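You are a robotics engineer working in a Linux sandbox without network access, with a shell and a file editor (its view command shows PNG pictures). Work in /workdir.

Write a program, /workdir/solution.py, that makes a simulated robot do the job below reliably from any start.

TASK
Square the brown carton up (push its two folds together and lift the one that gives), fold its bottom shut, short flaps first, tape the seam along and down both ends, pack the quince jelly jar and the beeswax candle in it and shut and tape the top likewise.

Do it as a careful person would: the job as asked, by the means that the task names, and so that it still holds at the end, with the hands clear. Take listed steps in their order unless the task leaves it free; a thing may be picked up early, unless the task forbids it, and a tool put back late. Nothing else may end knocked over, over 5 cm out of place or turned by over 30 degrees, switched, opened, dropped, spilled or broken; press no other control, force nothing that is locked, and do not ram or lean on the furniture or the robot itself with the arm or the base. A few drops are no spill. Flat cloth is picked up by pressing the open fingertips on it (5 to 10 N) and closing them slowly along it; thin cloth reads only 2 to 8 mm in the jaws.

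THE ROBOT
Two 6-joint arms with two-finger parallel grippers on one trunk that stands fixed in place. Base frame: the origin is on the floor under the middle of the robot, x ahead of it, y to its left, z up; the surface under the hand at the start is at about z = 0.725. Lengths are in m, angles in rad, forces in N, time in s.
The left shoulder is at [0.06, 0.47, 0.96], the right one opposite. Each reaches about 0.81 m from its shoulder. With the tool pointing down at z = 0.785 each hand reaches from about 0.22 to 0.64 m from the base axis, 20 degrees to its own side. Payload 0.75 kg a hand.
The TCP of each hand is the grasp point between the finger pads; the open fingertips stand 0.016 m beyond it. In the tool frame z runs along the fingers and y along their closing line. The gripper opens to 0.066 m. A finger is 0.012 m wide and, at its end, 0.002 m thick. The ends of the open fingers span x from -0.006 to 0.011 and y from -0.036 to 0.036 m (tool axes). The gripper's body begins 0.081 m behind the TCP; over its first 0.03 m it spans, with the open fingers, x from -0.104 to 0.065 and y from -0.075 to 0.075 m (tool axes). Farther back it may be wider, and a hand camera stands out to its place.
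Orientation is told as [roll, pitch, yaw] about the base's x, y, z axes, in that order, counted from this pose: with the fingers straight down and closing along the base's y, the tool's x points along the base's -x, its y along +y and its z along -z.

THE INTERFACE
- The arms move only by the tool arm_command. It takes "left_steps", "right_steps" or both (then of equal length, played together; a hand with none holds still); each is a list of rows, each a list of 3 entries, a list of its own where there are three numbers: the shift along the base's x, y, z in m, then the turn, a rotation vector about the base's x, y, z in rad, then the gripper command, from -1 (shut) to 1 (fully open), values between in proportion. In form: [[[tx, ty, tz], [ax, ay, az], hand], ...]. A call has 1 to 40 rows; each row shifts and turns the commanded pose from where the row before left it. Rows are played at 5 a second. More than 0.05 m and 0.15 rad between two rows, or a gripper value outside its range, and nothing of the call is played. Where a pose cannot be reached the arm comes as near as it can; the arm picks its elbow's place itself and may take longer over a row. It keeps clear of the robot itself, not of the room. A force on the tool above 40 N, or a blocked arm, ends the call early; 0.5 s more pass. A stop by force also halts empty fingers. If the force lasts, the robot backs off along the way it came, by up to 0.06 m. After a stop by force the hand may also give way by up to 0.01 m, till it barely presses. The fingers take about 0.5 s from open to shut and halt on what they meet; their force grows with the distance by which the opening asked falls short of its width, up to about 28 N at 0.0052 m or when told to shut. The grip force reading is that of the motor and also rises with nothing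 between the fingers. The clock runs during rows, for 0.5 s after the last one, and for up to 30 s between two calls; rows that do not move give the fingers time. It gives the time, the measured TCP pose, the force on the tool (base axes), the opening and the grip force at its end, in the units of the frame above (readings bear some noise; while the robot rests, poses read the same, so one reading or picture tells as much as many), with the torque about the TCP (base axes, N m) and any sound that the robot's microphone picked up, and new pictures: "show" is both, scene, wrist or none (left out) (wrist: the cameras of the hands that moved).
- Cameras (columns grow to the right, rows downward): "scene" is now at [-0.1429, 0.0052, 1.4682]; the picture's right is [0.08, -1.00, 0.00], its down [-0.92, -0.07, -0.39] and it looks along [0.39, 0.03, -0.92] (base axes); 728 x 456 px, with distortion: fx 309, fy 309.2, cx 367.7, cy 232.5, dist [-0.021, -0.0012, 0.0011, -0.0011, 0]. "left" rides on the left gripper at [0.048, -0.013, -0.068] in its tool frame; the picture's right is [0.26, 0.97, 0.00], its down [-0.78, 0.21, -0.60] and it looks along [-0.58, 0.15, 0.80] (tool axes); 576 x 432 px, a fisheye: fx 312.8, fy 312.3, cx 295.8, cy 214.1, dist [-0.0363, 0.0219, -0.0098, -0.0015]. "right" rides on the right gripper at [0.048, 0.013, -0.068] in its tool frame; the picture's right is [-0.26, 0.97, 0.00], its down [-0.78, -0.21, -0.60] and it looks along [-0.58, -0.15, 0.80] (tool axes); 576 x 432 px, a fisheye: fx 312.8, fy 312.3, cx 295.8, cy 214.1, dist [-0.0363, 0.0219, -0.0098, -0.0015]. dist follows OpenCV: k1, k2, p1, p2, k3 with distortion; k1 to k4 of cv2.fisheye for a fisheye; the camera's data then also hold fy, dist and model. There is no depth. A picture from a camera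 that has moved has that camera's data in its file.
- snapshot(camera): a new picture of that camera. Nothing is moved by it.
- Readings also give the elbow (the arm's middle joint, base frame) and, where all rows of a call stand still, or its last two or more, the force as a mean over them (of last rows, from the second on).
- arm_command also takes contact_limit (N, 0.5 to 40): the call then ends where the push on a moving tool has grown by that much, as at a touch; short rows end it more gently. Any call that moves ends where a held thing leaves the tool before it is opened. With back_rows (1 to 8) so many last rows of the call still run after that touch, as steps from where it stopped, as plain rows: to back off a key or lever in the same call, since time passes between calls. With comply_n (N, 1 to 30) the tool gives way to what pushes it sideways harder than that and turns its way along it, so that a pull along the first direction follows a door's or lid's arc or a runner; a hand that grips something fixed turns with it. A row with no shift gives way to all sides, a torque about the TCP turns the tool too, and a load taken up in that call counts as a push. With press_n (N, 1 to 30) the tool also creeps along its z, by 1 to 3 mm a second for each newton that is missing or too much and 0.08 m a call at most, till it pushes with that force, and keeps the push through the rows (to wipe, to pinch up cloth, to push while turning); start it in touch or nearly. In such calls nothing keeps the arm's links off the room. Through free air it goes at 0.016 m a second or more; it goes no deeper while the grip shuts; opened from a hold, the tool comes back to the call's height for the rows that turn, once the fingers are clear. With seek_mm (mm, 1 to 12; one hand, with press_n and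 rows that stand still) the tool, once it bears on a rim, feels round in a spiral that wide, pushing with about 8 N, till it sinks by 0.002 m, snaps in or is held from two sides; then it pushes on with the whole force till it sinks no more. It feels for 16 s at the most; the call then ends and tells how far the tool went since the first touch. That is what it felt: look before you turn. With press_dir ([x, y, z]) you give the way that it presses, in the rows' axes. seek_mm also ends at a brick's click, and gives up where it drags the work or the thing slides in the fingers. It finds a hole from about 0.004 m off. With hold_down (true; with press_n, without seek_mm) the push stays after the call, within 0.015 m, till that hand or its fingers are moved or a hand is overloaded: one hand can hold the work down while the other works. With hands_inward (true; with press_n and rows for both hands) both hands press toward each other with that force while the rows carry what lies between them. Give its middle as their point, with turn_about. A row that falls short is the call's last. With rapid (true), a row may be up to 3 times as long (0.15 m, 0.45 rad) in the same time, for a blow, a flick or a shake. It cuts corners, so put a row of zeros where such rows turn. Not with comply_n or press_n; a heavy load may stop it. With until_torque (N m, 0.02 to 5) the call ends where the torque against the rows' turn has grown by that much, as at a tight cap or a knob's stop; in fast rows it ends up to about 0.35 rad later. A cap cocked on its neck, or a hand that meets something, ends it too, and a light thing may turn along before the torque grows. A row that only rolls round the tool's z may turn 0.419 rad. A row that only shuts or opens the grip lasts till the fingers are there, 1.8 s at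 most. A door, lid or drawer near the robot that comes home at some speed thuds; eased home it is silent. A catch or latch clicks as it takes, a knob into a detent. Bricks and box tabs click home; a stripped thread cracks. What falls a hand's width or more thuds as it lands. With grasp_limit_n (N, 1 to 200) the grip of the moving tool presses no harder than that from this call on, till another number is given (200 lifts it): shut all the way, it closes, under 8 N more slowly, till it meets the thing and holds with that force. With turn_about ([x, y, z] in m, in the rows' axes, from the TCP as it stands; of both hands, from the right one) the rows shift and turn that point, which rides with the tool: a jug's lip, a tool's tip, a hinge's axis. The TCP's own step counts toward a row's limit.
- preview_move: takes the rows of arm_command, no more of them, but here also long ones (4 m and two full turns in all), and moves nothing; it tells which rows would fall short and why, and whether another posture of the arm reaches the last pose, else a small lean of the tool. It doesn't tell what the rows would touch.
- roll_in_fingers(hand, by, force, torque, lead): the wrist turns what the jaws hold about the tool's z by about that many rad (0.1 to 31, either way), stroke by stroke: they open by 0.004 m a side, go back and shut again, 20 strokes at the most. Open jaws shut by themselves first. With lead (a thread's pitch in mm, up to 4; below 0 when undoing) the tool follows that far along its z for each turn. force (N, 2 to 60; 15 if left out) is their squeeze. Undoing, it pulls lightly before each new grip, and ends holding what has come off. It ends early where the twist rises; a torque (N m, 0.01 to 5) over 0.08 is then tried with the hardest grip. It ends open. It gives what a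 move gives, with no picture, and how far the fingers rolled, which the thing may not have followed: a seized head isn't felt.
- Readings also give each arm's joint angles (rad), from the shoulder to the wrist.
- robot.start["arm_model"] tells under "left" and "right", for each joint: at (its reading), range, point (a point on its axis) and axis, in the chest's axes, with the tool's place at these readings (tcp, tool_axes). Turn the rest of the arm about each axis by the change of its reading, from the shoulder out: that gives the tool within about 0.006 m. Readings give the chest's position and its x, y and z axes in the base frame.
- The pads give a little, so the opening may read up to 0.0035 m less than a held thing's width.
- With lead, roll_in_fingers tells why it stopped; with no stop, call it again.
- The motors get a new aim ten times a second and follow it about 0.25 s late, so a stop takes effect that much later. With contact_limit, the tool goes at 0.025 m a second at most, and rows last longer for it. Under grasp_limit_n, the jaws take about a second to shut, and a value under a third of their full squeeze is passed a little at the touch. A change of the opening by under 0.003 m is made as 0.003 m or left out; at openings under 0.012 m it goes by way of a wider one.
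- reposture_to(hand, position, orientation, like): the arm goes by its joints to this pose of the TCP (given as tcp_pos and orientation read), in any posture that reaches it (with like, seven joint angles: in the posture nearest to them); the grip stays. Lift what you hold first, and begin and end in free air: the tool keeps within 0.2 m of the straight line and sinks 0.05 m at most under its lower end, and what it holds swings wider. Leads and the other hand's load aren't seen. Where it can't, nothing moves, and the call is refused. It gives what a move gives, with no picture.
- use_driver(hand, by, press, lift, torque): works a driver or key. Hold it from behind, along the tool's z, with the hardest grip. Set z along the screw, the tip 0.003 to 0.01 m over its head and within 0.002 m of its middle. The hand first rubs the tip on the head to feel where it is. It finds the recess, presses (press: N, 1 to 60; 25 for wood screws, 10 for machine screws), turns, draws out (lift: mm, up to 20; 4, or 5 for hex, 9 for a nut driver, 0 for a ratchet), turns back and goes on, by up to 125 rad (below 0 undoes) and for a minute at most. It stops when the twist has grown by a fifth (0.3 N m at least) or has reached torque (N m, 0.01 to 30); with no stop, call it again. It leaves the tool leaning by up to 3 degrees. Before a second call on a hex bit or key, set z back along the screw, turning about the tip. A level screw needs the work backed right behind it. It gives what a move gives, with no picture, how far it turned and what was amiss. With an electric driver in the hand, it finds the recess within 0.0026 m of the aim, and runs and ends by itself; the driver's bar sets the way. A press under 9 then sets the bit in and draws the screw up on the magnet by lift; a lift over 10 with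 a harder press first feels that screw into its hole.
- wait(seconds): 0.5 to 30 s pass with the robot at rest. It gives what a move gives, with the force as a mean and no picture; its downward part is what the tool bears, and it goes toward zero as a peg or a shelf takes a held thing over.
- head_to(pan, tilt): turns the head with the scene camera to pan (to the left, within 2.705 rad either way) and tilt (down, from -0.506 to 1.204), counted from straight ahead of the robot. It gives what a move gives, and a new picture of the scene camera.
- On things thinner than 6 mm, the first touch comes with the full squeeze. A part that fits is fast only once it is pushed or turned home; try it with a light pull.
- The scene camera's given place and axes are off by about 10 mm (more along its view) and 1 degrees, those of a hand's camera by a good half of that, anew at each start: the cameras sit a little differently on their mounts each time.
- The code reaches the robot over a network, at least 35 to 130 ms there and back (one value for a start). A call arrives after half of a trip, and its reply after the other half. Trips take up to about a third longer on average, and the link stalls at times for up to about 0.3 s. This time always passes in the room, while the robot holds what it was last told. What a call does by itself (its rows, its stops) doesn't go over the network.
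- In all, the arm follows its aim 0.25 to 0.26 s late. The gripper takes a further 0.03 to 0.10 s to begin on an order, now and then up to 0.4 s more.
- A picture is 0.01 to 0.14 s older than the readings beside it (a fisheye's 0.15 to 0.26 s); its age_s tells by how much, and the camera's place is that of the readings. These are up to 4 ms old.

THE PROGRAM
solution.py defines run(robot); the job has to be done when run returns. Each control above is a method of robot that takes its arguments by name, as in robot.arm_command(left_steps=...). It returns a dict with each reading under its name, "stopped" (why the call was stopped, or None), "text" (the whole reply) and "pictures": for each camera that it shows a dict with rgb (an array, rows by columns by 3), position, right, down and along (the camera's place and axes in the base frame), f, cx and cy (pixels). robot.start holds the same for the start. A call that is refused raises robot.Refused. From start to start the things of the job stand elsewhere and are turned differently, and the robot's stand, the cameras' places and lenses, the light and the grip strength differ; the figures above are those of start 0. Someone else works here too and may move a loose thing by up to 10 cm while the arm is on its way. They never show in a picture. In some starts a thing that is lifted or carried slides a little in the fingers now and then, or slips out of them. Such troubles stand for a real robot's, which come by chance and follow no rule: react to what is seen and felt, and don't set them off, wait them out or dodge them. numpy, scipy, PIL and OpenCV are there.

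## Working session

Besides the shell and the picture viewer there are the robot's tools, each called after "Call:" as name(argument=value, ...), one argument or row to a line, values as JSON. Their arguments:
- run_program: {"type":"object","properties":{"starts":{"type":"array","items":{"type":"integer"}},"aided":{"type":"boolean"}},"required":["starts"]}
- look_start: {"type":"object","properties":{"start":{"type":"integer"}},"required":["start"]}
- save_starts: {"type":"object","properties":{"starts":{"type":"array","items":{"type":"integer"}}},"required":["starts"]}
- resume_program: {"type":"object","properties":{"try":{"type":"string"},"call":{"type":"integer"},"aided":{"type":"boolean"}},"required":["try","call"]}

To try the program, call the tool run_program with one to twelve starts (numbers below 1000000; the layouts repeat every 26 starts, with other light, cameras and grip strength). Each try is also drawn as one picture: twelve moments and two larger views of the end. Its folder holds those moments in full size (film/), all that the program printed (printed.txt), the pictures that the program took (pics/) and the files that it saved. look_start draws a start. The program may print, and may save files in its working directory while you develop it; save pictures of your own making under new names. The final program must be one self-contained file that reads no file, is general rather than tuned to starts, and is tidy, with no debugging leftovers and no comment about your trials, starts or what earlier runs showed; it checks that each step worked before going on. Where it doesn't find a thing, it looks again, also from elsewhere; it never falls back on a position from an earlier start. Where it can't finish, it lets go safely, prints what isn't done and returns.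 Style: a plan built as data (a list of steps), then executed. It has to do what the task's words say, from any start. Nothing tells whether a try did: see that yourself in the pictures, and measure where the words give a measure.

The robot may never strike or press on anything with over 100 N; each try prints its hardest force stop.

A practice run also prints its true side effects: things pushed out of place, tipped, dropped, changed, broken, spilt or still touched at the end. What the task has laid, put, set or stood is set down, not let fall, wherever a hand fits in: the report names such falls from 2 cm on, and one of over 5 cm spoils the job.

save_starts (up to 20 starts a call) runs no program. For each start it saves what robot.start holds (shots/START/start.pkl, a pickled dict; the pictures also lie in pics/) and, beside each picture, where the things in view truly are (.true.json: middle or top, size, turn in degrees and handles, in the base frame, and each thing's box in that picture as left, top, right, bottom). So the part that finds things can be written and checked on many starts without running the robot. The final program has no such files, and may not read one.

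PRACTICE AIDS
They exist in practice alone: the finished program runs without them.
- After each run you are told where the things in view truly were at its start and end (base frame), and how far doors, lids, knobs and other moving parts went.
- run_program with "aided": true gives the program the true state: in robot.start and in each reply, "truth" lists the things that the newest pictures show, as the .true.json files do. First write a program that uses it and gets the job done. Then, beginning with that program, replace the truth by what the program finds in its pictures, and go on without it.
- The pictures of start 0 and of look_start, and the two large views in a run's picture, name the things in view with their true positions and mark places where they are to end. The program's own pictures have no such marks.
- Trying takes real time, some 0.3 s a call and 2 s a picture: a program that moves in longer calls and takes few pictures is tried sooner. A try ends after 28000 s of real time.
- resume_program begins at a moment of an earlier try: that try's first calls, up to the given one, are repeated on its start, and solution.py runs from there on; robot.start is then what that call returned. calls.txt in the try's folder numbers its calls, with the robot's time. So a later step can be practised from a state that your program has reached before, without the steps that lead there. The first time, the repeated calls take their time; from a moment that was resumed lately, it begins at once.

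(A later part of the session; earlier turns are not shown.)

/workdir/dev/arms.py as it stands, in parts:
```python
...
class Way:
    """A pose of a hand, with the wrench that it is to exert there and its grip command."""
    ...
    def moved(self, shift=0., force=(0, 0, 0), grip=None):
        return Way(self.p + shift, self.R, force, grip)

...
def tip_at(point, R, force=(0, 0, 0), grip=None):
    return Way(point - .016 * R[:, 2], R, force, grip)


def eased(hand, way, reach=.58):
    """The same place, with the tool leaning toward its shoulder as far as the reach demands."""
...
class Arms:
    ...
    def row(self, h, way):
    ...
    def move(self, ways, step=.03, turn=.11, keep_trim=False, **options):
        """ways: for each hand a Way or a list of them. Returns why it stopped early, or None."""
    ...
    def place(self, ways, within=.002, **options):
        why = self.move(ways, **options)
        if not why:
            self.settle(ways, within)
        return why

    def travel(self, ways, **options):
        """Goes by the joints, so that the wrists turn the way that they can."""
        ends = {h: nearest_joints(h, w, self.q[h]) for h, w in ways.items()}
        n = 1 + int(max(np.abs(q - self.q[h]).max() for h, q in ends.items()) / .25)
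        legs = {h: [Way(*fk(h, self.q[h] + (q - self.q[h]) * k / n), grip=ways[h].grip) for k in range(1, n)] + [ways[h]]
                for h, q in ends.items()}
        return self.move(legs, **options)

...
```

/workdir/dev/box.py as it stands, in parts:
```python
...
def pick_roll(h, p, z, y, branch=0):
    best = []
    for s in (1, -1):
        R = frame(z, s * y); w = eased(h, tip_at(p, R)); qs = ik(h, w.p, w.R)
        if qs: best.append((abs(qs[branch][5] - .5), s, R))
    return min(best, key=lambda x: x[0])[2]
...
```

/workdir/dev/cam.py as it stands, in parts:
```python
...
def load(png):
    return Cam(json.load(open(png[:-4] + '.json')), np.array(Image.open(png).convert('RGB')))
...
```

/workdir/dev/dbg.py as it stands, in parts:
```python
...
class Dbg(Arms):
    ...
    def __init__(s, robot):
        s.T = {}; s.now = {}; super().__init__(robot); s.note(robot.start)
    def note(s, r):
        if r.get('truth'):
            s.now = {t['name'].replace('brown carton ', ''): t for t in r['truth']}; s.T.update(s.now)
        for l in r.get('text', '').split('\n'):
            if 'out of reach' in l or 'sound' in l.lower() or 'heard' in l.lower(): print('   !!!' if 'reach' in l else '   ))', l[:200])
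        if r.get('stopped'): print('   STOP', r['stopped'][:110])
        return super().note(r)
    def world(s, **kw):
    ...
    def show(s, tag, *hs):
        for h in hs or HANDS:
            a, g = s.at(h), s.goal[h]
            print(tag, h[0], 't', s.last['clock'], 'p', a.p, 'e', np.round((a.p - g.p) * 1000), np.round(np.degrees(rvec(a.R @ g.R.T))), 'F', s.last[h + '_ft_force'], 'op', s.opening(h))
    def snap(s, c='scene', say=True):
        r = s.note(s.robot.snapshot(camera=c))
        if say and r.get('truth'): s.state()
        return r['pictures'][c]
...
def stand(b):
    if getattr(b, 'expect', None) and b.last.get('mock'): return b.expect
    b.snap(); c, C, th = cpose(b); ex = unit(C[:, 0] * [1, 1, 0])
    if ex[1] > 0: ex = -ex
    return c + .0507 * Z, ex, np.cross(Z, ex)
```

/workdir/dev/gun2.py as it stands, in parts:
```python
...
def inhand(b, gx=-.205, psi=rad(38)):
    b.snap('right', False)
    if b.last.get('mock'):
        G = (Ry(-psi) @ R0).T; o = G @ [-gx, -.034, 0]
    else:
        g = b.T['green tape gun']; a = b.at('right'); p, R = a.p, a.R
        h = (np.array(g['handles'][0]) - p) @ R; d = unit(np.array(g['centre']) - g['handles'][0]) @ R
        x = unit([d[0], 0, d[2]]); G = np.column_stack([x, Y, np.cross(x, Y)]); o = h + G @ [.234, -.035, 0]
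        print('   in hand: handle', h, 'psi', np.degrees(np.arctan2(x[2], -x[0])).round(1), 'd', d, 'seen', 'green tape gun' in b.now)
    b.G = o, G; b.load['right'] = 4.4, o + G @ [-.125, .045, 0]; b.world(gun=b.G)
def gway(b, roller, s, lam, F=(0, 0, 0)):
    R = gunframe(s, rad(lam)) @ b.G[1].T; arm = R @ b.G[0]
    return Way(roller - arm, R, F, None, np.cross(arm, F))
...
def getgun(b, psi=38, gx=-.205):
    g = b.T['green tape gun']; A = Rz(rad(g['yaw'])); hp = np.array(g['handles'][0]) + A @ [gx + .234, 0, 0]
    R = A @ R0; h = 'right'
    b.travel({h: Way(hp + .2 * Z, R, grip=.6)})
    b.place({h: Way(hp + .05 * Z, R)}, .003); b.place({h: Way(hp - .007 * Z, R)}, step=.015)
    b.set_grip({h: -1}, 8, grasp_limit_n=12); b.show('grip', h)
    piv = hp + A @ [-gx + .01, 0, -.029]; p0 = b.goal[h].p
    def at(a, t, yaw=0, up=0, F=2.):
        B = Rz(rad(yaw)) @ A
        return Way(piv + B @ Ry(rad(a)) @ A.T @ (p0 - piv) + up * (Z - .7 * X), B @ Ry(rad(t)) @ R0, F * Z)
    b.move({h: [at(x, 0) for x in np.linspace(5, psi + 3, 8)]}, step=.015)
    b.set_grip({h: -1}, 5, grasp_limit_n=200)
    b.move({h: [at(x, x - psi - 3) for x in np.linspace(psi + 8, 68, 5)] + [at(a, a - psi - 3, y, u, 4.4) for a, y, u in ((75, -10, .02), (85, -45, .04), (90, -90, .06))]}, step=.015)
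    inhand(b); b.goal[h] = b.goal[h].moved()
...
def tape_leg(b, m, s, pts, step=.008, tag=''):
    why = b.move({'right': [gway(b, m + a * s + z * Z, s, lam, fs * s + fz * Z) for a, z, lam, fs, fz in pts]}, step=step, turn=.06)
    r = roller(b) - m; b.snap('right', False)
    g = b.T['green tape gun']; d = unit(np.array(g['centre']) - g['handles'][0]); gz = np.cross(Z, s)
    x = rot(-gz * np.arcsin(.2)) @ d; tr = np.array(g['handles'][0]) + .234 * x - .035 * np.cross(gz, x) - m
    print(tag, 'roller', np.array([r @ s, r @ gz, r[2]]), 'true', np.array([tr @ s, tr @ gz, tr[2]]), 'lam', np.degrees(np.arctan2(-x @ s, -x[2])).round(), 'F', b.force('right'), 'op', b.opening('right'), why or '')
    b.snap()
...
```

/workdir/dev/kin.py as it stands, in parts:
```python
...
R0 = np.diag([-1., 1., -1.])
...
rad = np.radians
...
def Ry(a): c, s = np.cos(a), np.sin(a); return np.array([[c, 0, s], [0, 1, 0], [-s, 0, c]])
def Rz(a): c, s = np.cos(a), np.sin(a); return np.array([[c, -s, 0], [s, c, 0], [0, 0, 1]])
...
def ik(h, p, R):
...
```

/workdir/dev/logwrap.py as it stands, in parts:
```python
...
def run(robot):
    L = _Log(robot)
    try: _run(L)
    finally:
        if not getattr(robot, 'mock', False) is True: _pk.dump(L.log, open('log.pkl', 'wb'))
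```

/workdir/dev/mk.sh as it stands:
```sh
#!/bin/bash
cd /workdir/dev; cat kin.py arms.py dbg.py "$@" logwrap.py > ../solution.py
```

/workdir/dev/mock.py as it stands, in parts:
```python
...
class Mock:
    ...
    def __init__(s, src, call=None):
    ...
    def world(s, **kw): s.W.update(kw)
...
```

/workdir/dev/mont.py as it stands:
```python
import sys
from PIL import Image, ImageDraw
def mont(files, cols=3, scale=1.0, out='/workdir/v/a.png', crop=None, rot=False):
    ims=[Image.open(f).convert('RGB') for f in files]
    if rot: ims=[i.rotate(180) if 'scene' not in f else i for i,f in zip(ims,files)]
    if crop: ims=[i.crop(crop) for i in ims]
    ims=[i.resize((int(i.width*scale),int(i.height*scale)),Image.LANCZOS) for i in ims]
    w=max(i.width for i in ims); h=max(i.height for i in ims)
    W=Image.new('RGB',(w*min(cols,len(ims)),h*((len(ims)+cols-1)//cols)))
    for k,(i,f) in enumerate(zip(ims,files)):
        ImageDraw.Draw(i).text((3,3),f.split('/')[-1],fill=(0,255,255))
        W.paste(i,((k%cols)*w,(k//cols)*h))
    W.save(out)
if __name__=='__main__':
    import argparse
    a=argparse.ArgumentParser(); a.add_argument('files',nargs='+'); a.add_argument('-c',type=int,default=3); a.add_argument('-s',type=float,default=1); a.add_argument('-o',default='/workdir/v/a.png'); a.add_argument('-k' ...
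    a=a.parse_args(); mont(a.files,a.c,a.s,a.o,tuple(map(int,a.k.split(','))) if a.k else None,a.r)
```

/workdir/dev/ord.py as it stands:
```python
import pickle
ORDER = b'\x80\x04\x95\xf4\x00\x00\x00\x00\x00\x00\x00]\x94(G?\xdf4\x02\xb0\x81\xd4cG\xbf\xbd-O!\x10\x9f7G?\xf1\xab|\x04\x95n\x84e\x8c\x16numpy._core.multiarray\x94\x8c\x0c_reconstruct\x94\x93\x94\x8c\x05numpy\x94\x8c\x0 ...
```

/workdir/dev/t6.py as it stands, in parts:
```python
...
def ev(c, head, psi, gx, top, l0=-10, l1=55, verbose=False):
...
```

View /workdir/v/a.png

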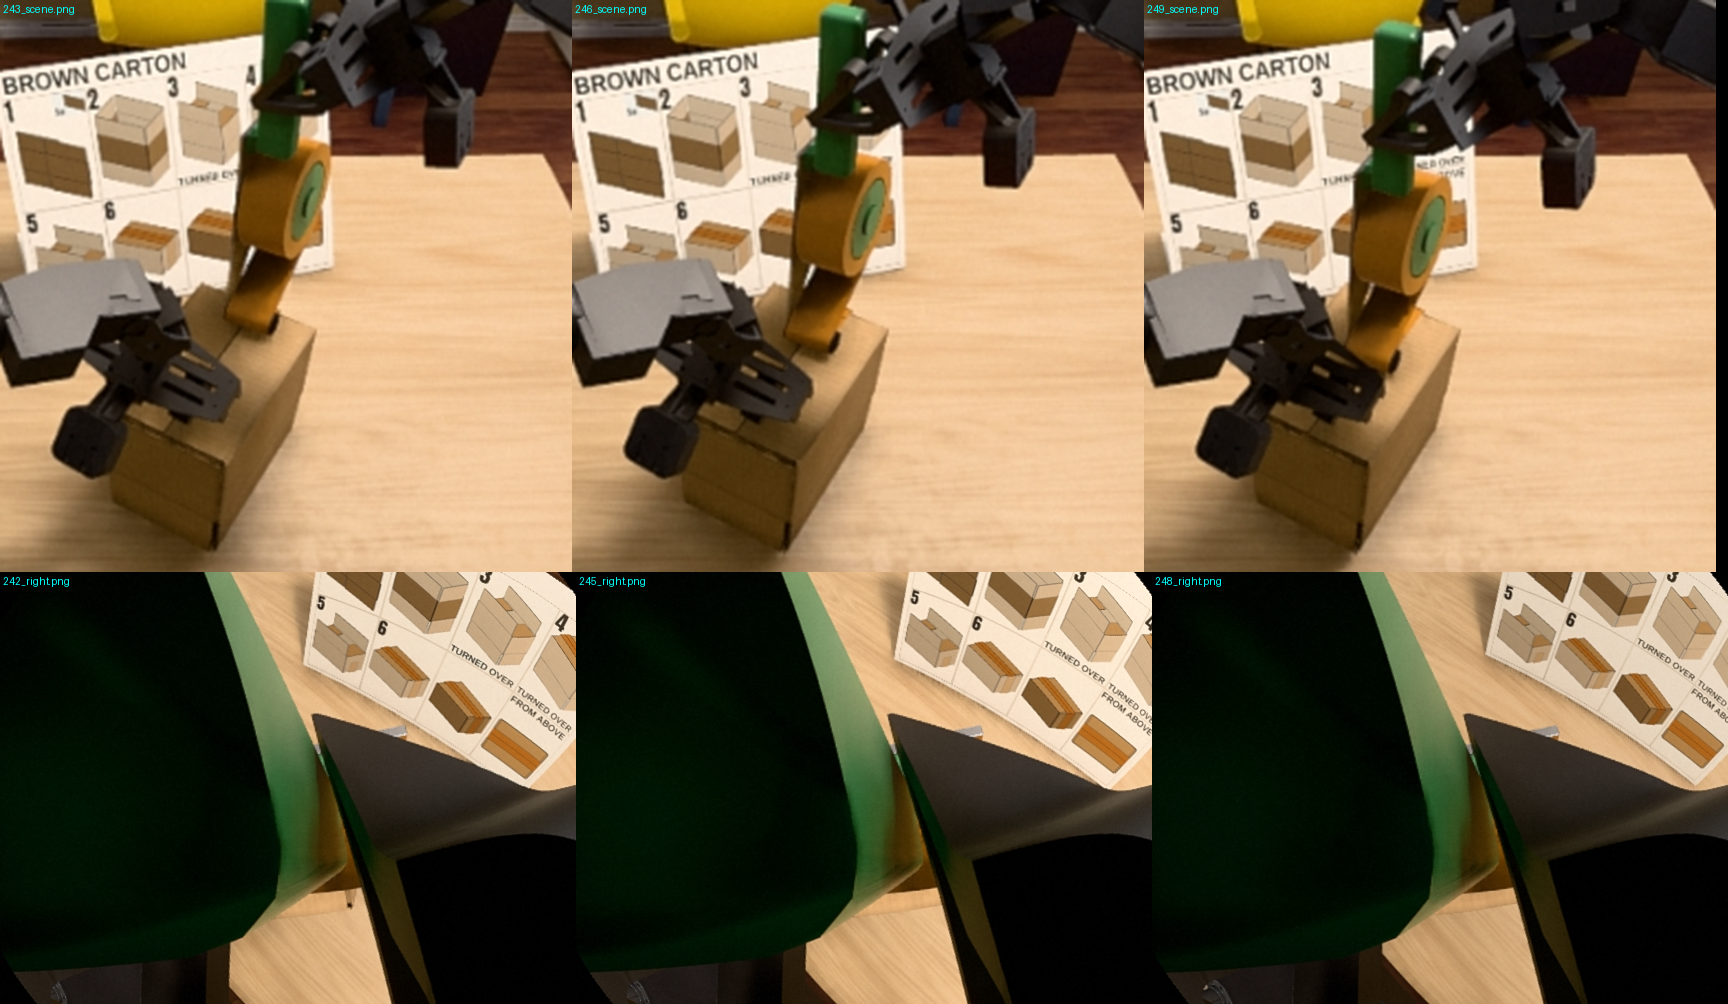

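```bash
cd /workdir/dev; python3 - <<'EOF'
s = open('dbg.py').read()
s = s.replace("super().__init__(robot); s.note(robot.start)", """super().__init__(robot); s.note(robot.start)
        if 'RESUME' in globals(): s.__dict__.update(_unpack(pickle.loads(RESUME)))""")
s = s.replace("        return super().note(r)", """        if hasattr(s, 'lead'): STATES[round(r.get('clock', s.last['clock']), 1)] = _pack({k: v for k, v in s.__dict__.items() if k not in ('robot', 'last', 'now')})
        return super().note(r)""")
s = """import pickle, copy
STATES = {}
def _pack(v):
    if isinstance(v, Way): return ('__way', v.p.copy(), v.R.copy(), v.wrench.copy(), v.grip)
    if isinstance(v, dict): return {k: _pack(x) for k, x in v.items()}
    return copy.deepcopy(v)
def _unpack(v):
    if isinstance(v, tuple) and len(v) == 5 and isinstance(v[0], str) and v[0] == '__way': return Way(v[1], v[2], v[3][:3], v[4], v[3][3:])
    if isinstance(v, dict): return {k: _unpack(x) for k, x in v.items()}
    return v
""" + s
open('dbg.py', 'w').write(s)
s = open('logwrap.py').read()
s = s.replace("_pk.dump(L.log, open('log.pkl', 'wb'))", "_pk.dump(L.log, open('log.pkl', 'wb')); _pk.dump(STATES, open('states.pkl', 'wb'))")
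open('logwrap.py', 'w').write(s)
EOF
cat > res.py <<'EOF'
"""python3 res.py RUN CALL -> ord.py with the arms' state at that call"""
import sys, pickle
t = [float(l.split()[1]) for l in open(sys.argv[1] + '/calls.txt') if l.split()[0] == sys.argv[2]][0]
S = pickle.load(open(sys.argv[1] + '/states.pkl', 'rb')); k = min(S, key=lambda x: abs(x - t))
print(t, k); open('/workdir/dev/ord.py', 'w').write('RESUME = %r\n' % pickle.dumps(S[k]))
EOF
tail -1 ../runs/046_start1/calls.txt
cat > e37.py <<'EOF'
def run(robot):
    b = Dbg(robot); b.gun = 0
    inhand(b, psi=rad(37))
    m, ex, ey = stand(b); s = -ex; print(m, s); side = np.cross(s, Z)
    b.world(box=(m - .085 * Z, np.column_stack([ex, ey, Z]), np.array([.1035, .068, .085])))
    w = gway(b, m - .02 * s + .02 * Z, s, 0, 3 * s - 8 * Z); b.goal['right'] = w; b.row('right', w)
    b.order['left'] = b.at('left').moved(-.045 * Z + [-.003, .006, 0])
    a = b.at('left'); b.goal['left'] = a.moved(force=-20 * Z)
    b.move({'left': [a.moved(), a.moved(.02 * Z)]}, step=.006); b.snap()
    b.move({'left': a.moved(.05 * Z + .06 * s + .14 * side)}); b.snap()
    R = pick_roll('left', m - .05 * s + .04 * side, -side * np.sin(rad(45)) - Z * np.cos(rad(45)), side)
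    push = lambda z, F=0, o=0: eased('left', tip_at(m - .05 * s + (.035 + o) * side + z * Z, R, -F * Z, -1))
    b.travel({'left': Way([.34, .2, 1.0], R, grip=-1)})
    tape_leg(b, m, s, [(.03, .02, 10, 3, -8), (.07, .02, 25, 3, -8)], .004, tag='top')
    b.move({'left': push(.05, 0, .05)}); b.move({'left': [push(.015), push(.004), push(0, 14)]}, step=.006); b.show('held', 'left')
    tape_leg(b, m, s, [(.085, .02, 35, 3, -7), (.098, .016, 45, 2, -5)], .004, tag='corner')
    tape_leg(b, m, s, [(.105, .005, 50, -2, -3), (.105, -.01, 52, -3, -2)], .004, tag='round')
    tape_leg(b, m, s, [(.105, -.03, 52, -3, -2)], .004, tag='down')
    tape_leg(b, m, s, [(.105, -.06, 52, -3, -2)], .004, tag='down')
    for lam in (40, 30, 20, 10):
        tape_leg(b, m, s, [(.105 + max(0, 38 - lam) * .0004, -.06, lam, -3, -2)], .004, tag='cut')
EOF
./mk.sh box.py gun2.py e37.py; python3 mock.py ../runs/046_start1 -1 2>&1| grep -v TRUE | grep '##\|!!\|rror\|Troub'
```

```text
206 278.1 s snapshot
    raise Trouble(f'the {h} wrist would have to flip at {np.round(way.p, 3)}')
<run_path>.Trouble: the right wrist would have to flip at [ 0.375 -0.045  1.119]
```

```bash
cd /workdir/dev; cat > t7.py <<'EOF'
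from t6 import *
for psi in (25, 37):
  for head in (148,):
    print(psi, head); ev((.403, -.062), head, psi, -.21, .894, verbose=True)
EOF
python3 t7.py
```

```text
25 148
-0.135 -0.06 -10 [ 0.577 -0.171  1.035] [ 18.  23.  86.  74.  42. 100.] [ 0.493 -0.332  1.118]
-0.116 0 -10 [ 0.561 -0.161  1.095] [ 20.  17.  82.  64.  44. 113.] [ 0.477 -0.322  1.178]
-0.1 0.012 5 [ 0.501 -0.123  1.118] [ 30.   7.  92.  54.  29. 113.] [ 0.399 -0.273  1.202]
0 0.012 10 [ 0.4   -0.06   1.119] [ 49.  -1. 102.  18.  14. 150.] [ 0.292 -0.206  1.202]
0.09 0.012 30 [0.263 0.026 1.105] [  79.    4.  101.  -73.   33. -128.] [ 0.131 -0.106  1.178]
0.116 0 55 [0.175 0.08  1.042] [  95.   21.   94.  -90.   55. -126.] [ 0.021 -0.037  1.091]
0.116 -0.06 55 [0.175 0.08  0.982] [  95.   27.   98.  -96.   56. -115.] [ 0.021 -0.037  1.031]
0.12 -0.06 20 [0.267 0.023 1.043] [  76.    7.  109.  -89.   25. -102.] [ 0.147 -0.116  1.122]
0.15 0.05 20 [0.242 0.039 1.153] [  81.    3.   91.  -55.   36. -139.] [ 0.121 -0.1    1.232]
37 148
-0.135 -0.06 -10 [ 0.577 -0.171  1.035] [ 19.  25.  76.  50.  49. 122.] [ 0.51  -0.317  1.153]
-0.116 0 -10 [ 0.561 -0.161  1.095] [ 21.  21.  70.  44.  54. 132.] [ 0.494 -0.307  1.213]
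-0.1 0.012 5 [ 0.501 -0.123  1.118] [ 32.  10.  82.  28.  41. 138.] [ 0.407 -0.253  1.238]
0 0.012 10 [ 0.4   -0.06   1.119] [ 50.   2.  91.   1.  33. 167.] [ 0.298 -0.185  1.237]
0.09 0.012 30 [0.263 0.026 1.105] [  80.    8.   90.  -53.   47. -147.] [ 0.127 -0.078  1.209]
0.116 0 55 [0.175 0.08  1.042] [  96.   26.   82.  -75.   66. -140.] [ 0.007 -0.003  1.111]
0.116 -0.06 55 [0.175 0.08  0.982] [  96.   30.   87.  -80.   64. -130.] [ 0.007 -0.003  1.051]
0.12 -0.06 20 [0.267 0.023 1.043] [  77.    8.   99.  -54.   34. -135.] [ 0.148 -0.091  1.156]
0.15 0.05 20 [0.242 0.039 1.153] [  81.    8.   79.  -40.   52. -154.] [ 0.122 -0.075  1.266]
```

```bash
cd /workdir/dev; cat > t8.py <<'EOF'
from kin import *
import json
for i in range(26):
    T = {t['name']: t for t in json.load(open(f'../shots/{i}/pics/000_scene.true.json'))['things']}
    g = T['green tape gun']; A = Rz(rad(g['yaw'])); hp = np.array(g['handles'][0]) + A @ [.03, 0, 0]
    q = ik('right', hp, A @ Rz(np.pi) @ R0)[0]; c = T['brown carton']
    print(i, g['centre'][:2], g['yaw'], hp[:2].round(3), np.degrees(q).round(), '| carton', c['centre'][:2], c['yaw'], '| leaf', T.get('carton leaflet', {}).get('centre'), T.get('carton leaflet', {}).get('yaw'))
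EOF
python3 t8.py; sed -n '146,153p' ../runs/044_start1/calls.txt | tr '\n' ' '
```

```text
0 [0.383, -0.346] 7.0 [ 0.323 -0.37 ] [  21.   19.  136.    0.   25. -166.] | carton [0.354, 0.005] -75.0 | leaf None None
1 [0.35, -0.374] 2.0 [ 0.287 -0.393] [  19.   15.  145.    0.   21. -163.] | carton [0.388, 0.061] -83.0 | leaf [0.774, -0.034, 0.858] -77.0
146 218.8 s arm_command 147 218.9 s snapshot 148 220.2 s arm_command 149 220.3 s snapshot 150 221.5 s arm_command 151 223.1 s arm_command 152 223.9 s arm_command 153 224.7 s arm_command Traceback (most recent call last):
  File "/workdir/dev/t8.py", line 5, in <module>
    g = T['green tape gun']; A = Rz(rad(g['yaw'])); hp = np.array(g['handles'][0]) + A @ [.03, 0, 0]
        ~^^^^^^^^^^^^^^^^^^
KeyError: 'green tape gun'
```

```bash
cd /workdir/dev; sed -i "s/    g = T\['green tape gun'\]; A/    T = {k.replace(k.split()[0] + ' tape gun', 'gun') : v for k, v in T.items()}\n    if 'gun' not in T: print(i, [k for k in T if 'flap' not in k and 'wall' not in k]); continue\n    g = T['gun']; A/; s/c = T\['brown carton'\]/c = [v for k, v in T.items() if k.endswith('carton')][0]/" t8.py; python3 t8.py; python3 - <<'EOF'
import json,collections
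n=collections.Counter()
for i in range(26):
    for c in ('scene','left','right'):
        for t in json.load(open(f'/workdir/shots/{i}/pics/000_{c}.true.json'))['things']:
            if 'flap' not in t['name'] and 'wall' not in t['name']: n[t['name'], str(t.get('size'))]+=1
print(n)
EOF
```

```text
0 [0.383, -0.346] 7.0 [ 0.323 -0.37 ] [  21.   19.  136.    0.   25. -166.] | carton [0.354, 0.005] -75.0 | leaf None None
1 [0.35, -0.374] 2.0 [ 0.287 -0.393] [  19.   15.  145.    0.   21. -163.] | carton [0.388, 0.061] -83.0 | leaf [0.774, -0.034, 0.858] -77.0
2 ['brown carton', 'quince jelly jar', 'brown carton inside', 'beeswax candle', 'gift tray']
3 ['brown carton', 'quince jelly jar', 'brown carton inside', 'beeswax candle', 'gift tray', 'carton leaflet']
4 [0.381, -0.32] 25.0 [ 0.331 -0.362] [ 22.  20. 134.   0.  27. 177.] | carton [0.389, 0.033] -124.0 | leaf [0.741, -0.002, 0.858] -86.0
5 [0.357, -0.372] -1.0 [ 0.293 -0.388] [  19.   15.  143.    0.   21. -160.] | carton [0.341, 0.059] -75.0 | leaf None None
6 [0.375, -0.339] 4.0 [ 0.313 -0.36 ] [  24.   18.  137.    0.   25. -160.] | carton [0.403, 0.039] -118.0 | leaf [0.758, 0.024, 0.858] -91.0
7 [0.345, -0.382] 6.0 [ 0.284 -0.405] [  16.   14.  146.    0.   20. -170.] | carton [0.4, 0.05] -94.0 | leaf None None
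8 ['brown carton', 'quince jelly jar', 'brown carton inside', 'beeswax candle', 'gift tray']
9 [0.384, -0.358] -14.0 [ 0.318 -0.359] [  23.   19.  136.    0.   25. -143.] | carton [0.401, 0.061] -56.0 | leaf None None
10 [0.352, -0.358] -17.0 [ 0.287 -0.355] [  27.   16.  142.    0.   22. -136.] | carton [0.342, 0.02] -69.0 | leaf None None
11 [0.373, -0.318] 0.0 [ 0.309 -0.335] [  28.   19.  136.    0.   26. -152.] | carton [0.399, 0.006] -116.0 | leaf None None
12 [0.342, -0.318] 1.0 [ 0.278 -0.335] [  32.   16.  141.    0.   22. -149.] | carton [0.407, 0.033] -97.0 | leaf None None
13 [0.381, -0.356] -5.0 [ 0.317 -0.369] [  22.   18.  137.    0.   25. -153.] | carton [0.392, 0.045] -80.0 | leaf [0.696, 0.099, 0.858] -90.0
14 [0.372, -0.358] -8.0 [ 0.308 -0.366] [  23.   17.  139.    0.   24. -149.] | carton [0.412, 0.036] -112.0 | leaf None None
15 ['brown carton', 'quince jelly jar', 'brown carton inside', 'beeswax candle', 'gift tray']
16 [0.366, -0.384] 0.0 [ 0.303 -0.4  ] [  16.   16.  142.    0.   22. -164.] | carton [0.351, 0.006] -62.0 | leaf [0.736, 0.095, 0.858] -94.0
17 [0.352, -0.296] -18.0 [ 0.287 -0.293] [  38.   19.  135.    0.   26. -124.] | carton [0.369, 0.066] -119.0 | leaf None None
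18 ['brown carton', 'quince jelly jar', 'brown carton inside', 'beeswax candle', 'gift tray']
19 [0.388, -0.301] 28.0 [ 0.34  -0.346] [ 24.  21. 130.   0.  28. 176.] | carton [0.378, 0.035] -110.0 | leaf None None
20 [0.367, -0.364] -1.0 [ 0.303 -0.381] [  20.   17.  141.    0.   23. -159.] | carton [0.363, 0.046] -112.0 | leaf [0.729, -0.076, 0.858] -102.0
21 [0.353, -0.284] -17.0 [ 0.287 -0.282] [  40.   20.  133.    0.   27. -123.] | carton [0.367, 0.03] -122.0 | leaf [0.745, -0.01, 0.858] -101.0
22 [0.378, -0.259] -9.0 [ 0.313 -0.267] [  39.   23.  127.    0.   30. -132.] | carton [0.356, 0.07] -69.0 | leaf [0.713, 0.028, 0.858] -95.0
23 [0.349, -0.36] 2.0 [ 0.286 -0.38 ] [  22.   15.  144.    0.   21. -160.] | carton [0.409, 0.008] -76.0 | leaf [0.746, 0.001, 0.858] -93.0
24 [0.354, -0.287] -13.0 [ 0.288 -0.29 ] [  38.   20.  134.    0.   26. -129.] | carton [0.412, 0.059] -85.0 | leaf None None
25 [0.358, -0.374] 17.0 [ 0.303 -0.409] [ 14.  16. 143.   0.  22. 177.] | carton [0.411, -0.003] -123.0 | leaf [0.716, 0.019, 0.858] -94.0
Counter({('brown carton', '[0.2, 0.101, 0.004]'): 78, ('quince jelly jar', '[0.05, 0.05, 0.066]'): 78, ('brown carton inside', '[0.188, 0.118]'): 78, ('beeswax candle', '[0.046, 0.046, 0.061]'): 78, ('gift tray', '[0.17, 0.2, 0.014]'): 78, ('green tape gun', '[0.307, 0.125, 0.058]'): 63, ('carton leaflet', '[0.42, 0.193, 0.265]'): 33})
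```

```bash
cd /workdir/dev; python3 - <<'EOF'
s = open('gun2.py').read()
s = s.replace("G = (Ry(-psi) @ R0).T;", "G = (Ry(-psi) @ R1).T;").replace("G = np.column_stack([x, Y, np.cross(x, Y)]); o", "G = np.column_stack([x, -Y, np.cross(x, -Y)]); o").replace("np.arctan2(x[2], -x[0])", "np.arctan2(x[2], x[0])")
s = s.replace("R = A @ R0; h", "R = A @ R1; h").replace("B @ Ry(rad(t)) @ R0", "B @ Ry(rad(t)) @ R1")
s = "R1 = Rz(np.pi) @ R0\n" + s
open('gun2.py', 'w').write(s)
EOF
cat > e38.py <<'EOF'
def run(robot):
    b = Dbg(robot); b.gun = 0
    m, ex, ey = stand(b); s = -ex; print(m, s); side = np.cross(s, Z)
    b.world(box=(m - .085 * Z, np.column_stack([ex, ey, Z]), np.array([.1035, .068, .085])))
    a = b.at('left'); b.goal['left'] = a.moved(force=-23 * Z); b.row('left', b.goal['left'])
    getgun(b, 34)
    b.move({'right': gway(b, m - .15 * s + .0 * Z + .1 * np.cross(Z, s), s, -10)}, step=.02)
    b.place({'right': gway(b, m - .145 * s - .05 * Z, s, -10)}, step=.015); inhand(b)
    tape_leg(b, m, s, [(-.12, -.055, -10, 0, 0), (-.12, -.055, -10, 4, 0)], .004, tag='touch')
    tape_leg(b, m, s, [(-.12, 0, -10, 4, 2), (-.12, .012, -10, 2, 2)], .004, tag='edge')
    tape_leg(b, m, s, [(-.11, .018, -5, 2, 0), (-.1, .016, 0, 2, -4), (-.09, .016, 0, 2, -7)], .004, tag='top')
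    tape_leg(b, m, s, [(-.025, .016, 0, 2, -7)], .004, tag='top')
    b.move({'left': [a.moved(), a.moved(.02 * Z)]}, step=.006); b.snap()
    b.move({'left': a.moved(.05 * Z + .06 * s + .14 * side)}); b.snap()
    R = pick_roll('left', m - .05 * s + .04 * side, -side * np.sin(rad(45)) - Z * np.cos(rad(45)), side)
    push = lambda z, F=0, o=0: eased('left', tip_at(m - .05 * s + (.035 + o) * side + z * Z, R, -F * Z, -1))
    b.travel({'left': Way([.34, .2, 1.0], R, grip=-1)})
    tape_leg(b, m, s, [(.03, .016, 10, 2, -7), (.07, .016, 25, 2, -7)], .004, tag='top')
    b.move({'left': push(.05, 0, .05)}); b.move({'left': [push(.015), push(.004), push(0, 14)]}, step=.006); b.show('held', 'left')
    tape_leg(b, m, s, [(.085, .016, 35, 2, -6), (.098, .014, 45, 2, -4)], .004, tag='corner')
    tape_leg(b, m, s, [(.108, .005, 50, -1, -3), (.108, -.01, 52, -3, -2)], .004, tag='round')
    tape_leg(b, m, s, [(.108, -.03, 52, -3, -2)], .004, tag='down')
    tape_leg(b, m, s, [(.108, -.06, 52, -3, -2)], .004, tag='down')
    for lam in (40, 30, 20, 10):
        tape_leg(b, m, s, [(.108 + max(0, 38 - lam) * .0006, -.06, lam, -3, -2)], .004, tag='cut')
EOF
./mk.sh box.py gun2.py e38.py; python3 mock.py ../runs/044_start1 22 2>&1| grep -v TRUE | grep '##\|!!\|rror\|Troub'
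```

```text
   ## near getgun:386 {'right-limit': 0.01}
   ## near tape_leg:391 {'gun-box': -0.005}
   ## near tape_leg:391 {'gun-box': 0.003}
!!!!!! {'left': ('reach', array([ 0.5  , -0.017,  0.985]))}
!!!!!! {'left': ('reach', array([ 0.469, -0.053,  0.897]))}
   ## near tape_leg:391 {'gun-box': 0.01}
   ## near tape_leg:391 {'gun-box': 0.012}
   ## near tape_leg:391 {'gun-box': 0.011}
   ## near tape_leg:391 {'gun-box': 0.01}
   ## near tape_leg:391 {'gun-box': 0.008}
```

Call:
resume_program(
  try="runs/044_start1",
  call=149,
  aided=true,
)

```text
start 1: the program ran to its end; ended at 329 s after 64 calls; force stops 0; side effects: gift carton back bottom is still touched; gift tape gun is still touched; picture: runs/047_start1/film.png
truly, at the start (base frame, m): brown carton middle [0.388, 0.061, 0.727], turned -83.0 degrees; quince jelly jar middle [0.427, 0.333, 0.763], turned -81.0 degrees; brown carton inside top [0.344, 0.055, 0.793], turned -83.0 degrees; beeswax candle middle [0.338, 0.319, 0.76], turned 9.0 degrees; brown carton back bottom flap middle [0.322, -0.079, 0.735], turned to 0.0 degrees (shut 90.0, open 0.0); brown carton back wall middle [0.405, -0.068, 0.735], turned to 178.0 degrees (shut 90.0, open 0.0); brown carton front bottom flap middle [0.305, 0.05, 0.727], turned to 0.0 degrees (shut 90.0, open 0.0); brown carton left bottom flap middle [0.304, 0.085, 0.733], turned to 0.0 degrees (shut 90.0, open 0.0); brown carton back top flap middle [0.488, -0.057, 0.735], turned to 0.0 degrees (shut 90.0, open 0.0); brown carton left wall middle [0.384, 0.096, 0.733], turned to 2.0 degrees (shut 90.0, open 0.0); brown carton front top flap middle [0.471, 0.072, 0.727], turned to 0.0 degrees (shut 90.0, open 0.0); brown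 carton left top flap middle [0.463, 0.106, 0.733], turned to 0.0 degrees (shut 90.0, open 0.0); gift tray middle [0.383, 0.326, 0.732], turned -81.0 degrees; green tape gun middle [0.35, -0.374, 0.754], turned 2.0 degrees; carton leaflet middle [0.774, -0.034, 0.858], turned -77.0 degrees
truly, at the end (base frame, m): brown carton middle [0.366, -0.119, 0.841], turned -32.0 degrees; quince jelly jar middle [0.427, 0.333, 0.763], turned -81.0 degrees; brown carton inside top [0.402, -0.062, 0.886], turned -32.0 degrees; beeswax candle middle [0.338, 0.319, 0.76], turned 9.0 degrees; brown carton back bottom flap middle [0.42, -0.034, 0.891], turned to 91.6 degrees (shut 90.0, open 0.0); brown carton right bottom flap middle [0.462, -0.099, 0.878], turned to 108.3 degrees (shut 90.0, open 0.0); brown carton back wall middle [0.438, -0.006, 0.841], turned to 90.6 degrees (shut 90.0, open 0.0); green tape gun middle [0.355, -0.043, 1.042], turned -54.0 degrees; brown carton front bottom flap middle [0.384, -0.091, 0.891], turned to 91.6 degrees (shut 90.0, open 0.0); brown carton left bottom flap middle [0.342, -0.025, 0.878], turned to 108.5 degrees (shut 90.0, open 0.0); brown carton back top flap middle [0.438, -0.005, 0.758], turned to -0.9 degrees (shut 90.0, open 0.0); brown carton left wall middle [0.316, -0.008, 0.841], turned to 89.4 degrees (shut 90.0, open 0.0); brown carton front top flap middle [0.367, -0.118, 0.758], turned to 2.5 degrees (shut 90.0, open 0.0); brown carton left top flap middle [0.316, -0.008, 0.761], turned to -0.1 degrees (shut 90.0, open 0.0); carton leaflet middle [0.774, -0.034, 0.858], turned -77.0 degrees; gift tray middle [0.383, 0.326, 0.732], turned -81.0 degrees
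truly, parts that move: brown carton back bottom flap turns from 90 (shut) to 0 (open) degrees: 0 at the start, 0 to 91.6 on the way, 91.6 at the end; brown carton back wall turns from 90 (shut) to 0 (open) degrees: 178 at the start, 89 to 178 on the way, 90.6 at the end; brown carton front bottom flap turns from 90 (shut) to 0 (open) degrees: 0 at the start, 0 to 91.9 on the way, 91.6 at the end; brown carton left bottom flap turns from 90 (shut) to 0 (open) degrees: 0 at the start, 0 to 113.1 on the way, 108.5 at the end; brown carton back top flap turns from 90 (shut) to 0 (open) degrees: 0 at the start, -1.4 to 1 on the way, -0.9 at the end; brown carton left wall turns from 90 (shut) to 0 (open) degrees: 2 at the start, 2 to 91 on the way, 89.4 at the end; brown carton front top flap turns from 90 (shut) to 0 (open) degrees: 0 at the start, 0 to 3 on the way, 2.5 at the end; brown carton left top flap turns from 90 (shut) to 0 (open) degrees: 0 at the start, -0.1 to 0 on the way, -0.1 at the end
am -14.0 F [ 0.  -0.7 -5.3] op 0.0216 
   TRUE wall 89 b[113 108 92 91] t[-0 ? 2 -0] ton [0.367, -0.118, 0.841] y-32.0 t90
   )) heard: rip
top roller [-0.079  0.     0.015] true [-0.071  0.002  0.015] lam -4.0 F [3.6 0.7 2.5] op 0.0216 
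   TRUE wall 89 b[113 108 92 92] t[-0 ? 2 -0] ton [0.367, -0.118, 0.841] y-32.0 t90
   )) heard: rip, rip
top roller [-0.014  0.001  0.016] true [-0.008  0.006  0.015] lam -3.0 F [2.3 1.4 2.2] op 0.0216 
   TRUE wall 89 b[113 108 92 92] t[-0 ? 2 -0] ton [0.367, -0.118, 0.841] y-32.0 t90
   TRUE wall 89 b[111 108 92 92] t[-0 ? 2 0] ton [0.367, -0.118, 0.841] y-32.0 t90
   TRUE wall 89 b[111 108 92 92] t[-0 ? 2 0] ton [0.367, -0.118, 0.841] y-32.0 t90
   )) heard: rip, rip, rip, rip
top roller [0.083 0.    0.017] true [0.072 0.008 0.012] lam 23.0 F [-2.  -3.4  0. ] op 0.0216 
   TRUE wall 89 b[110 108 92 92] t[-0 ? 1 1] ton [0.367, -0.117, 0.841] y-32.0 t90
held l t 304.3 p [ 0.472 -0.05   0.906] e [ 6. -2.  4.] [ 1.  3. -1.] F [1.9, 1.4, 23.3] op 0.0
   )) heard: rip
corner roller [ 0.114 -0.     0.013] true [0.1   0.007 0.01 ] lam 43.0 F [-0.6 -3.1 -3.5] op 0.0216 
   TRUE wall 89 b[109 108 92 92] t[? ? 2 0] ton [0.367, -0.118, 0.841] y-32.0 t90
round roller [ 0.088 -0.002  0.012] true [0.072 0.004 0.009] lam 56.0 F [-1.4  0.   1. ] op 0.0216 
   TRUE wall 89 b[109 108 92 92] t[-0 ? 2 0] ton [0.367, -0.118, 0.841] y-32.0 t90
   )) heard: rip
down roller [ 0.082 -0.005  0.007] true [0.062 0.001 0.008] lam 60.0 F [-1.   0.1  4.9] op 0.022 
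   TRUE wall 89 b[109 108 92 92] t[-0 ? 2 0] ton [0.367, -0.118, 0.841] y-32.0 t90
   )) heard: rip
down roller [ 0.077 -0.005 -0.018] true [0.045 0.005 0.007] lam 69.0 F [-1.3  1.6  5.5] op 0.024 
   TRUE wall 89 b[109 108 92 92] t[-0 ? 2 0] ton [0.367, -0.118, 0.841] y-32.0 t90
cut roller [ 0.076 -0.009 -0.018] true [0.034 0.008 0.009] lam 59.0 F [-0.9  4.   6.4] op 0.0248 
   TRUE wall 89 b[109 108 92 92] t[? ? 2 -0] ton [0.367, -0.118, 0.841] y-32.0 t90
cut roller [ 0.075 -0.011 -0.017] true [0.027 0.011 0.008] lam 51.0 F [-0.3  4.2  8.8] op 0.0252 
   TRUE wall 89 b[109 108 92 92] t[-0 ? 2 -0] ton [0.367, -0.118, 0.841] y-32.0 t90
cut roller [ 0.074 -0.008 -0.023] true [0.009 0.028 0.01 ] lam 46.0 F [0.3 3.  8.7] op 0.0272 
   TRUE wall 89 b[109 108 92 92] t[-0 ? 2 -1] ton [0.366, -0.119, 0.841] y-32.0 t90
cut roller [ 0.079 -0.013 -0.021] true [0.003 0.036 0.01 ] lam 40.0 F [ 0.8  3.7 13.7] op 0.028 
   TRUE wall 89 b[109 108 92 92] t[-0 ? 3 -1] ton [0.366, -0.119, 0.841] y-32.0 t90
```

```bash
cd /workdir/dev; grep -n "" ../runs/047_start1/calls.txt | tail -32 | cut -d: -f2 | tr '\n' ' '; head -12 ../runs/047_start1/printed.txt
```

```text
182 278.2 s snapshot 183 286.2 s arm_command 184 294.9 s arm_command 185 297.3 s arm_command 186 297.3 s snapshot 187 297.4 s snapshot 188 299.9 s arm_command 189 304.3 s arm_command 190 310.1 s arm_command 191 310.2 s snapshot 192 310.3 s snapshot 193 313.9 s arm_command 194 314.0 s snapshot 195 314.1 s snapshot 196 315.7 s arm_command 197 315.8 s snapshot 198 315.9 s snapshot 199 318.1 s arm_command 200 318.2 s snapshot 201 318.3 s snapshot 202 321.3 s arm_command 203 321.4 s snapshot 204 321.5 s snapshot 205 323.9 s arm_command 206 324.0 s snapshot 207 324.1 s snapshot 208 326.3 s arm_command 209 326.4 s snapshot 210 326.5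 s snapshot 211 328.7 s arm_command 212 328.8 s snapshot 213 328.9 s snapshot    TRUE wall 89 b[112 106 92 91] t[-0 ? 2 0] ton [0.367, -0.118, 0.841] y-32.0 t90
[ 0.403 -0.062  0.892] [-0.849  0.529 -0.   ]
grip r t 238.4 p [ 0.287 -0.392  0.748] e [1. 1. 1.] [-0.  0.  1.] F [-0.4, 0.3, 1.6] op 0.022
   in hand: handle [-0.016 -0.003 -0.024] psi 39.0 d [ 0.766 -0.167  0.621] seen True
   in hand: handle [-0.012 -0.003 -0.022] psi 36.4 d [ 0.795 -0.154  0.586] seen True
touch roller [-0.119  0.001 -0.058] true [-0.109 -0.001 -0.053] lam -13.0 F [ 6.1 -0.8 -3.2] op 0.0216 
   TRUE wall 89 b[113 107 92 91] t[-0 ? 2 -0] ton [0.367, -0.118, 0.841] y-32.0 t90
   )) heard: rip
edge roller [-0.101 -0.007  0.02 ] true [-0.096 -0.006  0.022] lam -14.0 F [ 0.  -0.7 -5.3] op 0.0216 
   TRUE wall 89 b[113 108 92 91] t[-0 ? 2 -0] ton [0.367, -0.118, 0.841] y-32.0 t90
   )) heard: rip
top roller [-0.079  0.     0.015] true [-0.071  0.002  0.015] lam -4.0 F [3.6 0.7 2.5] op 0.0216 
```

```bash
cd /workdir/dev; python3 res.py ../runs/047_start1 192; cat > e39.py <<'EOF'
def run(robot):
    b = Dbg(robot); b.gun = 0
    m, ex, ey = stand(b); s = -ex; print(m, s); side = np.cross(s, Z)
    tape_leg(b, m, s, [(.112, .012, 48, 2, -4)], .004, tag='corner')
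    tape_leg(b, m, s, [(.122, .002, 50, 1, -4)], .004, tag='corner')
    tape_leg(b, m, s, [(.126, -.012, 50, 0, -3)], .004, tag='round')
    tape_leg(b, m, s, [(.124, -.015, 50, -3, -2)], .004, tag='in')
    tape_leg(b, m, s, [(.124, -.035, 50, -3, -2)], .004, tag='down')
    tape_leg(b, m, s, [(.124, -.06, 50, -3, -2)], .004, tag='down')
    for lam in (42, 36, 30, 24, 18):
        tape_leg(b, m, s, [(.124 + max(0, 38 - lam) * .0005, -.06, lam, -3, -2)], .004, tag='cut')
    tape_leg(b, m, s, [(.16, -.06, 25, 0, 0)], .004, tag='away')
    tape_leg(b, m, s, [(.18, -.0, 25, 0, 0)], .01, tag='away')
EOF
./mk.sh box.py gun2.py ord.py e39.py; python3 mock.py ../runs/047_start1 43 2>&1| grep -v TRUE | grep '##\|!!\|rror\|Troub'
```

```text
310.3 310.1
```

Call:
resume_program(
  try="runs/047_start1",
  call=192,
  aided=true,
)

```text
start 1: the program ran to its end; ended at 337 s after 40 calls; force stops 0; side effects: gift carton back bottom is still touched; gift tape gun is still touched; picture: runs/048_start1/film.png
truly, at the start (base frame, m): brown carton middle [0.388, 0.061, 0.727], turned -83.0 degrees; quince jelly jar middle [0.427, 0.333, 0.763], turned -81.0 degrees; brown carton inside top [0.344, 0.055, 0.793], turned -83.0 degrees; beeswax candle middle [0.338, 0.319, 0.76], turned 9.0 degrees; brown carton back bottom flap middle [0.322, -0.079, 0.735], turned to 0.0 degrees (shut 90.0, open 0.0); brown carton back wall middle [0.405, -0.068, 0.735], turned to 178.0 degrees (shut 90.0, open 0.0); brown carton front bottom flap middle [0.305, 0.05, 0.727], turned to 0.0 degrees (shut 90.0, open 0.0); brown carton left bottom flap middle [0.304, 0.085, 0.733], turned to 0.0 degrees (shut 90.0, open 0.0); brown carton back top flap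 middle [0.488, -0.057, 0.735], turned to 0.0 degrees (shut 90.0, open 0.0); brown carton left wall middle [0.384, 0.096, 0.733], turned to 2.0 degrees (shut 90.0, open 0.0); brown carton front top flap middle [0.471, 0.072, 0.727], turned to 0.0 degrees (shut 90.0, open 0.0); brown carton left top flap middle [0.463, 0.106, 0.733], turned to 0.0 degrees (shut 90.0, open 0.0); gift tray middle [0.383, 0.326, 0.732], turned -81.0 degrees; green tape gun middle [0.35, -0.374, 0.754], turned 2.0 degrees; carton leaflet middle [0.774, -0.034, 0.858], turned -77.0 degrees
truly, at the end (base frame, m): brown carton middle [0.367, -0.118, 0.841], turned -32.0 degrees; quince jelly jar middle [0.427, 0.333, 0.763], turned -81.0 degrees; brown carton inside top [0.402, -0.062, 0.886], turned -32.0 degrees; beeswax candle middle [0.338, 0.319, 0.76], turned 9.0 degrees; brown carton back bottom flap middle [0.421, -0.034, 0.891], turned to 91.5 degrees (shut 90.0, open 0.0); brown carton right bottom flap middle [0.462, -0.099, 0.878], turned to 107.6 degrees (shut 90.0, open 0.0); brown carton back wall middle [0.438, -0.005, 0.841], turned to 90.6 degrees (shut 90.0, open 0.0); green tape gun middle [0.248, 0.033, 1.045], turned -37.0 degrees; brown carton front bottom flap middle [0.384, -0.09, 0.891], turned to 91.5 degrees (shut 90.0, open 0.0); brown carton left bottom flap middle [0.343, -0.025, 0.879], turned to 106.6 degrees (shut 90.0, open 0.0); brown carton right top flap middle [0.489, -0.116, 0.761], turned to -0.0 degrees (shut 90.0, open 0.0); brown carton left wall middle [0.316, -0.008, 0.841], turned to 89.4 degrees (shut 90.0, open 0.0); brown carton front top flap middle [0.367, -0.117, 0.758], turned to 2.0 degrees (shut 90.0, open 0.0); brown carton left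 top flap middle [0.316, -0.008, 0.762], turned to -0.1 degrees (shut 90.0, open 0.0); carton leaflet middle [0.774, -0.034, 0.858], turned -77.0 degrees; gift tray middle [0.383, 0.326, 0.732], turned -81.0 degrees
truly, parts that move: brown carton back bottom flap turns from 90 (shut) to 0 (open) degrees: 0 at the start, 0 to 91.6 on the way, 91.5 at the end; brown carton back wall turns from 90 (shut) to 0 (open) degrees: 178 at the start, 90.6 to 178 on the way, 90.6 at the end; brown carton front bottom flap turns from 90 (shut) to 0 (open) degrees: 0 at the start, 0 to 92 on the way, 91.5 at the end; brown carton left bottom flap turns from 90 (shut) to 0 (open) degrees: 0 at the start, 0 to 114.5 on the way, 106.6 at the end; brown carton back top flap turns from 90 (shut) to 0 (open) degrees: 0 at the start, -0.3 to 0 on the way, -0.3 at the end; brown carton left wall turns from 90 (shut) to 0 (open) degrees: 2 at the start, 2 to 89.4 on the way, 89.4 at the end; brown carton front top flap turns from 90 (shut) to 0 (open) degrees: 0 at the start, 0 to 2 on the way, 2 at the end; brown carton left top flap turns from 90 (shut) to 0 (open) degrees: 0 at the start, -0.1 to 0 on the way, -0.1 at the end
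[-0 0 2 ?] ton [0.367, -0.118, 0.841] y-32.0 t90
[ 0.403 -0.062  0.892] [-0.849  0.529 -0.   ]
corner roller [0.132 0.    0.006] true [0.119 0.012 0.005] lam 45.0 F [-0.6 -2.5 -3.8] op 0.0216 
   TRUE wall 89 b[108 108 92 92] t[? 0 2 ?] ton [0.367, -0.118, 0.841] y-32.0 t90
corner roller [ 0.135  0.    -0.004] true [ 0.121  0.014 -0.005] lam 47.0 F [ 0.4 -3.7 -5.3] op 0.0216 
   TRUE wall 89 b[108 108 92 92] t[-0 0 2 ?] ton [0.367, -0.118, 0.841] y-32.0 t90
round roller [ 0.134  0.002 -0.014] true [ 0.121  0.014 -0.016] lam 48.0 F [ 0.   0.9 -2.4] op 0.0216 
   TRUE wall 89 b[108 108 92 92] t[-0 0 2 ?] ton [0.367, -0.118, 0.841] y-32.0 t90
in roller [ 0.131  0.    -0.015] true [ 0.121  0.011 -0.02 ] lam 47.0 F [-2.8  2.4 -3.1] op 0.0216 
   TRUE wall 89 b[108 108 92 92] t[-0 0 2 ?] ton [0.367, -0.118, 0.841] y-32.0 t90
down roller [ 0.131  0.001 -0.034] true [ 0.122  0.012 -0.039] lam 47.0 F [-2.6  2.1 -2. ] op 0.0216 
   TRUE wall 89 b[108 108 92 92] t[-0 0 2 ?] ton [0.367, -0.118, 0.841] y-32.0 t90
down roller [ 0.131  0.001 -0.06 ] true [ 0.122  0.013 -0.064] lam 46.0 F [-3.   1.2 -3.3] op 0.022 
   TRUE wall 89 b[107 108 92 92] t[-0 0 2 -0] ton [0.367, -0.118, 0.841] y-32.0 t90
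   )) heard: snap
cut roller [ 0.13   0.002 -0.061] true [ 0.123  0.013 -0.065] lam 40.0 F [-2.8  5.5 -4. ] op 0.022 
   TRUE wall 89 b[107 108 92 92] t[-0 0 2 -0] ton [0.367, -0.118, 0.841] y-32.0 t90
cut roller [ 0.134  0.001 -0.057] true [ 0.128  0.01  -0.061] lam 34.0 F [-4.2  6.2 -2.4] op 0.022 
   TRUE wall 89 b[107 108 92 92] t[-0 0 2 ?] ton [0.367, -0.118, 0.841] y-32.0 t90
cut roller [ 0.139 -0.    -0.054] true [ 0.131  0.006 -0.058] lam 28.0 F [-4.6  6.9 -2.6] op 0.022 
   TRUE wall 89 b[107 108 92 92] t[-0 0 2 ?] ton [0.367, -0.118, 0.841] y-32.0 t90
cut roller [ 0.144 -0.001 -0.052] true [ 0.139  0.007 -0.055] lam 22.0 F [-4.5  4.6  0.1] op 0.022 
   TRUE wall 89 b[107 108 92 92] t[-0 0 2 ?] ton [0.367, -0.118, 0.841] y-32.0 t90
cut roller [ 0.149 -0.003 -0.049] true [ 0.144  0.004 -0.052] lam 15.0 F [-3.5  5.6  0.3] op 0.022 
   TRUE wall 89 b[107 108 92 92] t[-0 0 2 ?] ton [0.367, -0.118, 0.841] y-32.0 t90
away roller [ 0.16  -0.    -0.052] true [ 0.154  0.006 -0.055] lam 23.0 F [ 0.6 -3.2 -4.8] op 0.022 
   TRUE wall 89 b[107 108 92 92] t[-0 0 2 ?] ton [0.367, -0.118, 0.841] y-32.0 t90
away roller [ 0.18  -0.002  0.007] true [0.177 0.006 0.003] lam 23.0 F [ 0.5 -1.8 -5.5] op 0.022 
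   TRUE wall 89 b[107 108 92 92] t[-0 0 2 ?] ton [0.367, -0.118, 0.841] y-32.0 t90
```

```bash
cd /workdir; python3 dev/mont.py $(ls runs/048_start1/pics/*scene.png | tail -13 | sed -n '1p;4p;6p;7p;9p;11p;12p;13p') -c 4 -s 2 -k 270,80,490,300; head -5 runs/048_start1/printed.txt
```

```text
   TRUE wall 89 b[108 108 92 92] t[-0 0 2 ?] ton [0.367, -0.118, 0.841] y-32.0 t90
[ 0.403 -0.062  0.892] [-0.849  0.529 -0.   ]
corner roller [0.132 0.    0.006] true [0.119 0.012 0.005] lam 45.0 F [-0.6 -2.5 -3.8] op 0.0216 
   TRUE wall 89 b[108 108 92 92] t[? 0 2 ?] ton [0.367, -0.118, 0.841] y-32.0 t90
corner roller [ 0.135  0.    -0.004] true [ 0.121  0.014 -0.005] lam 47.0 F [ 0.4 -3.7 -5.3] op 0.0216 
```

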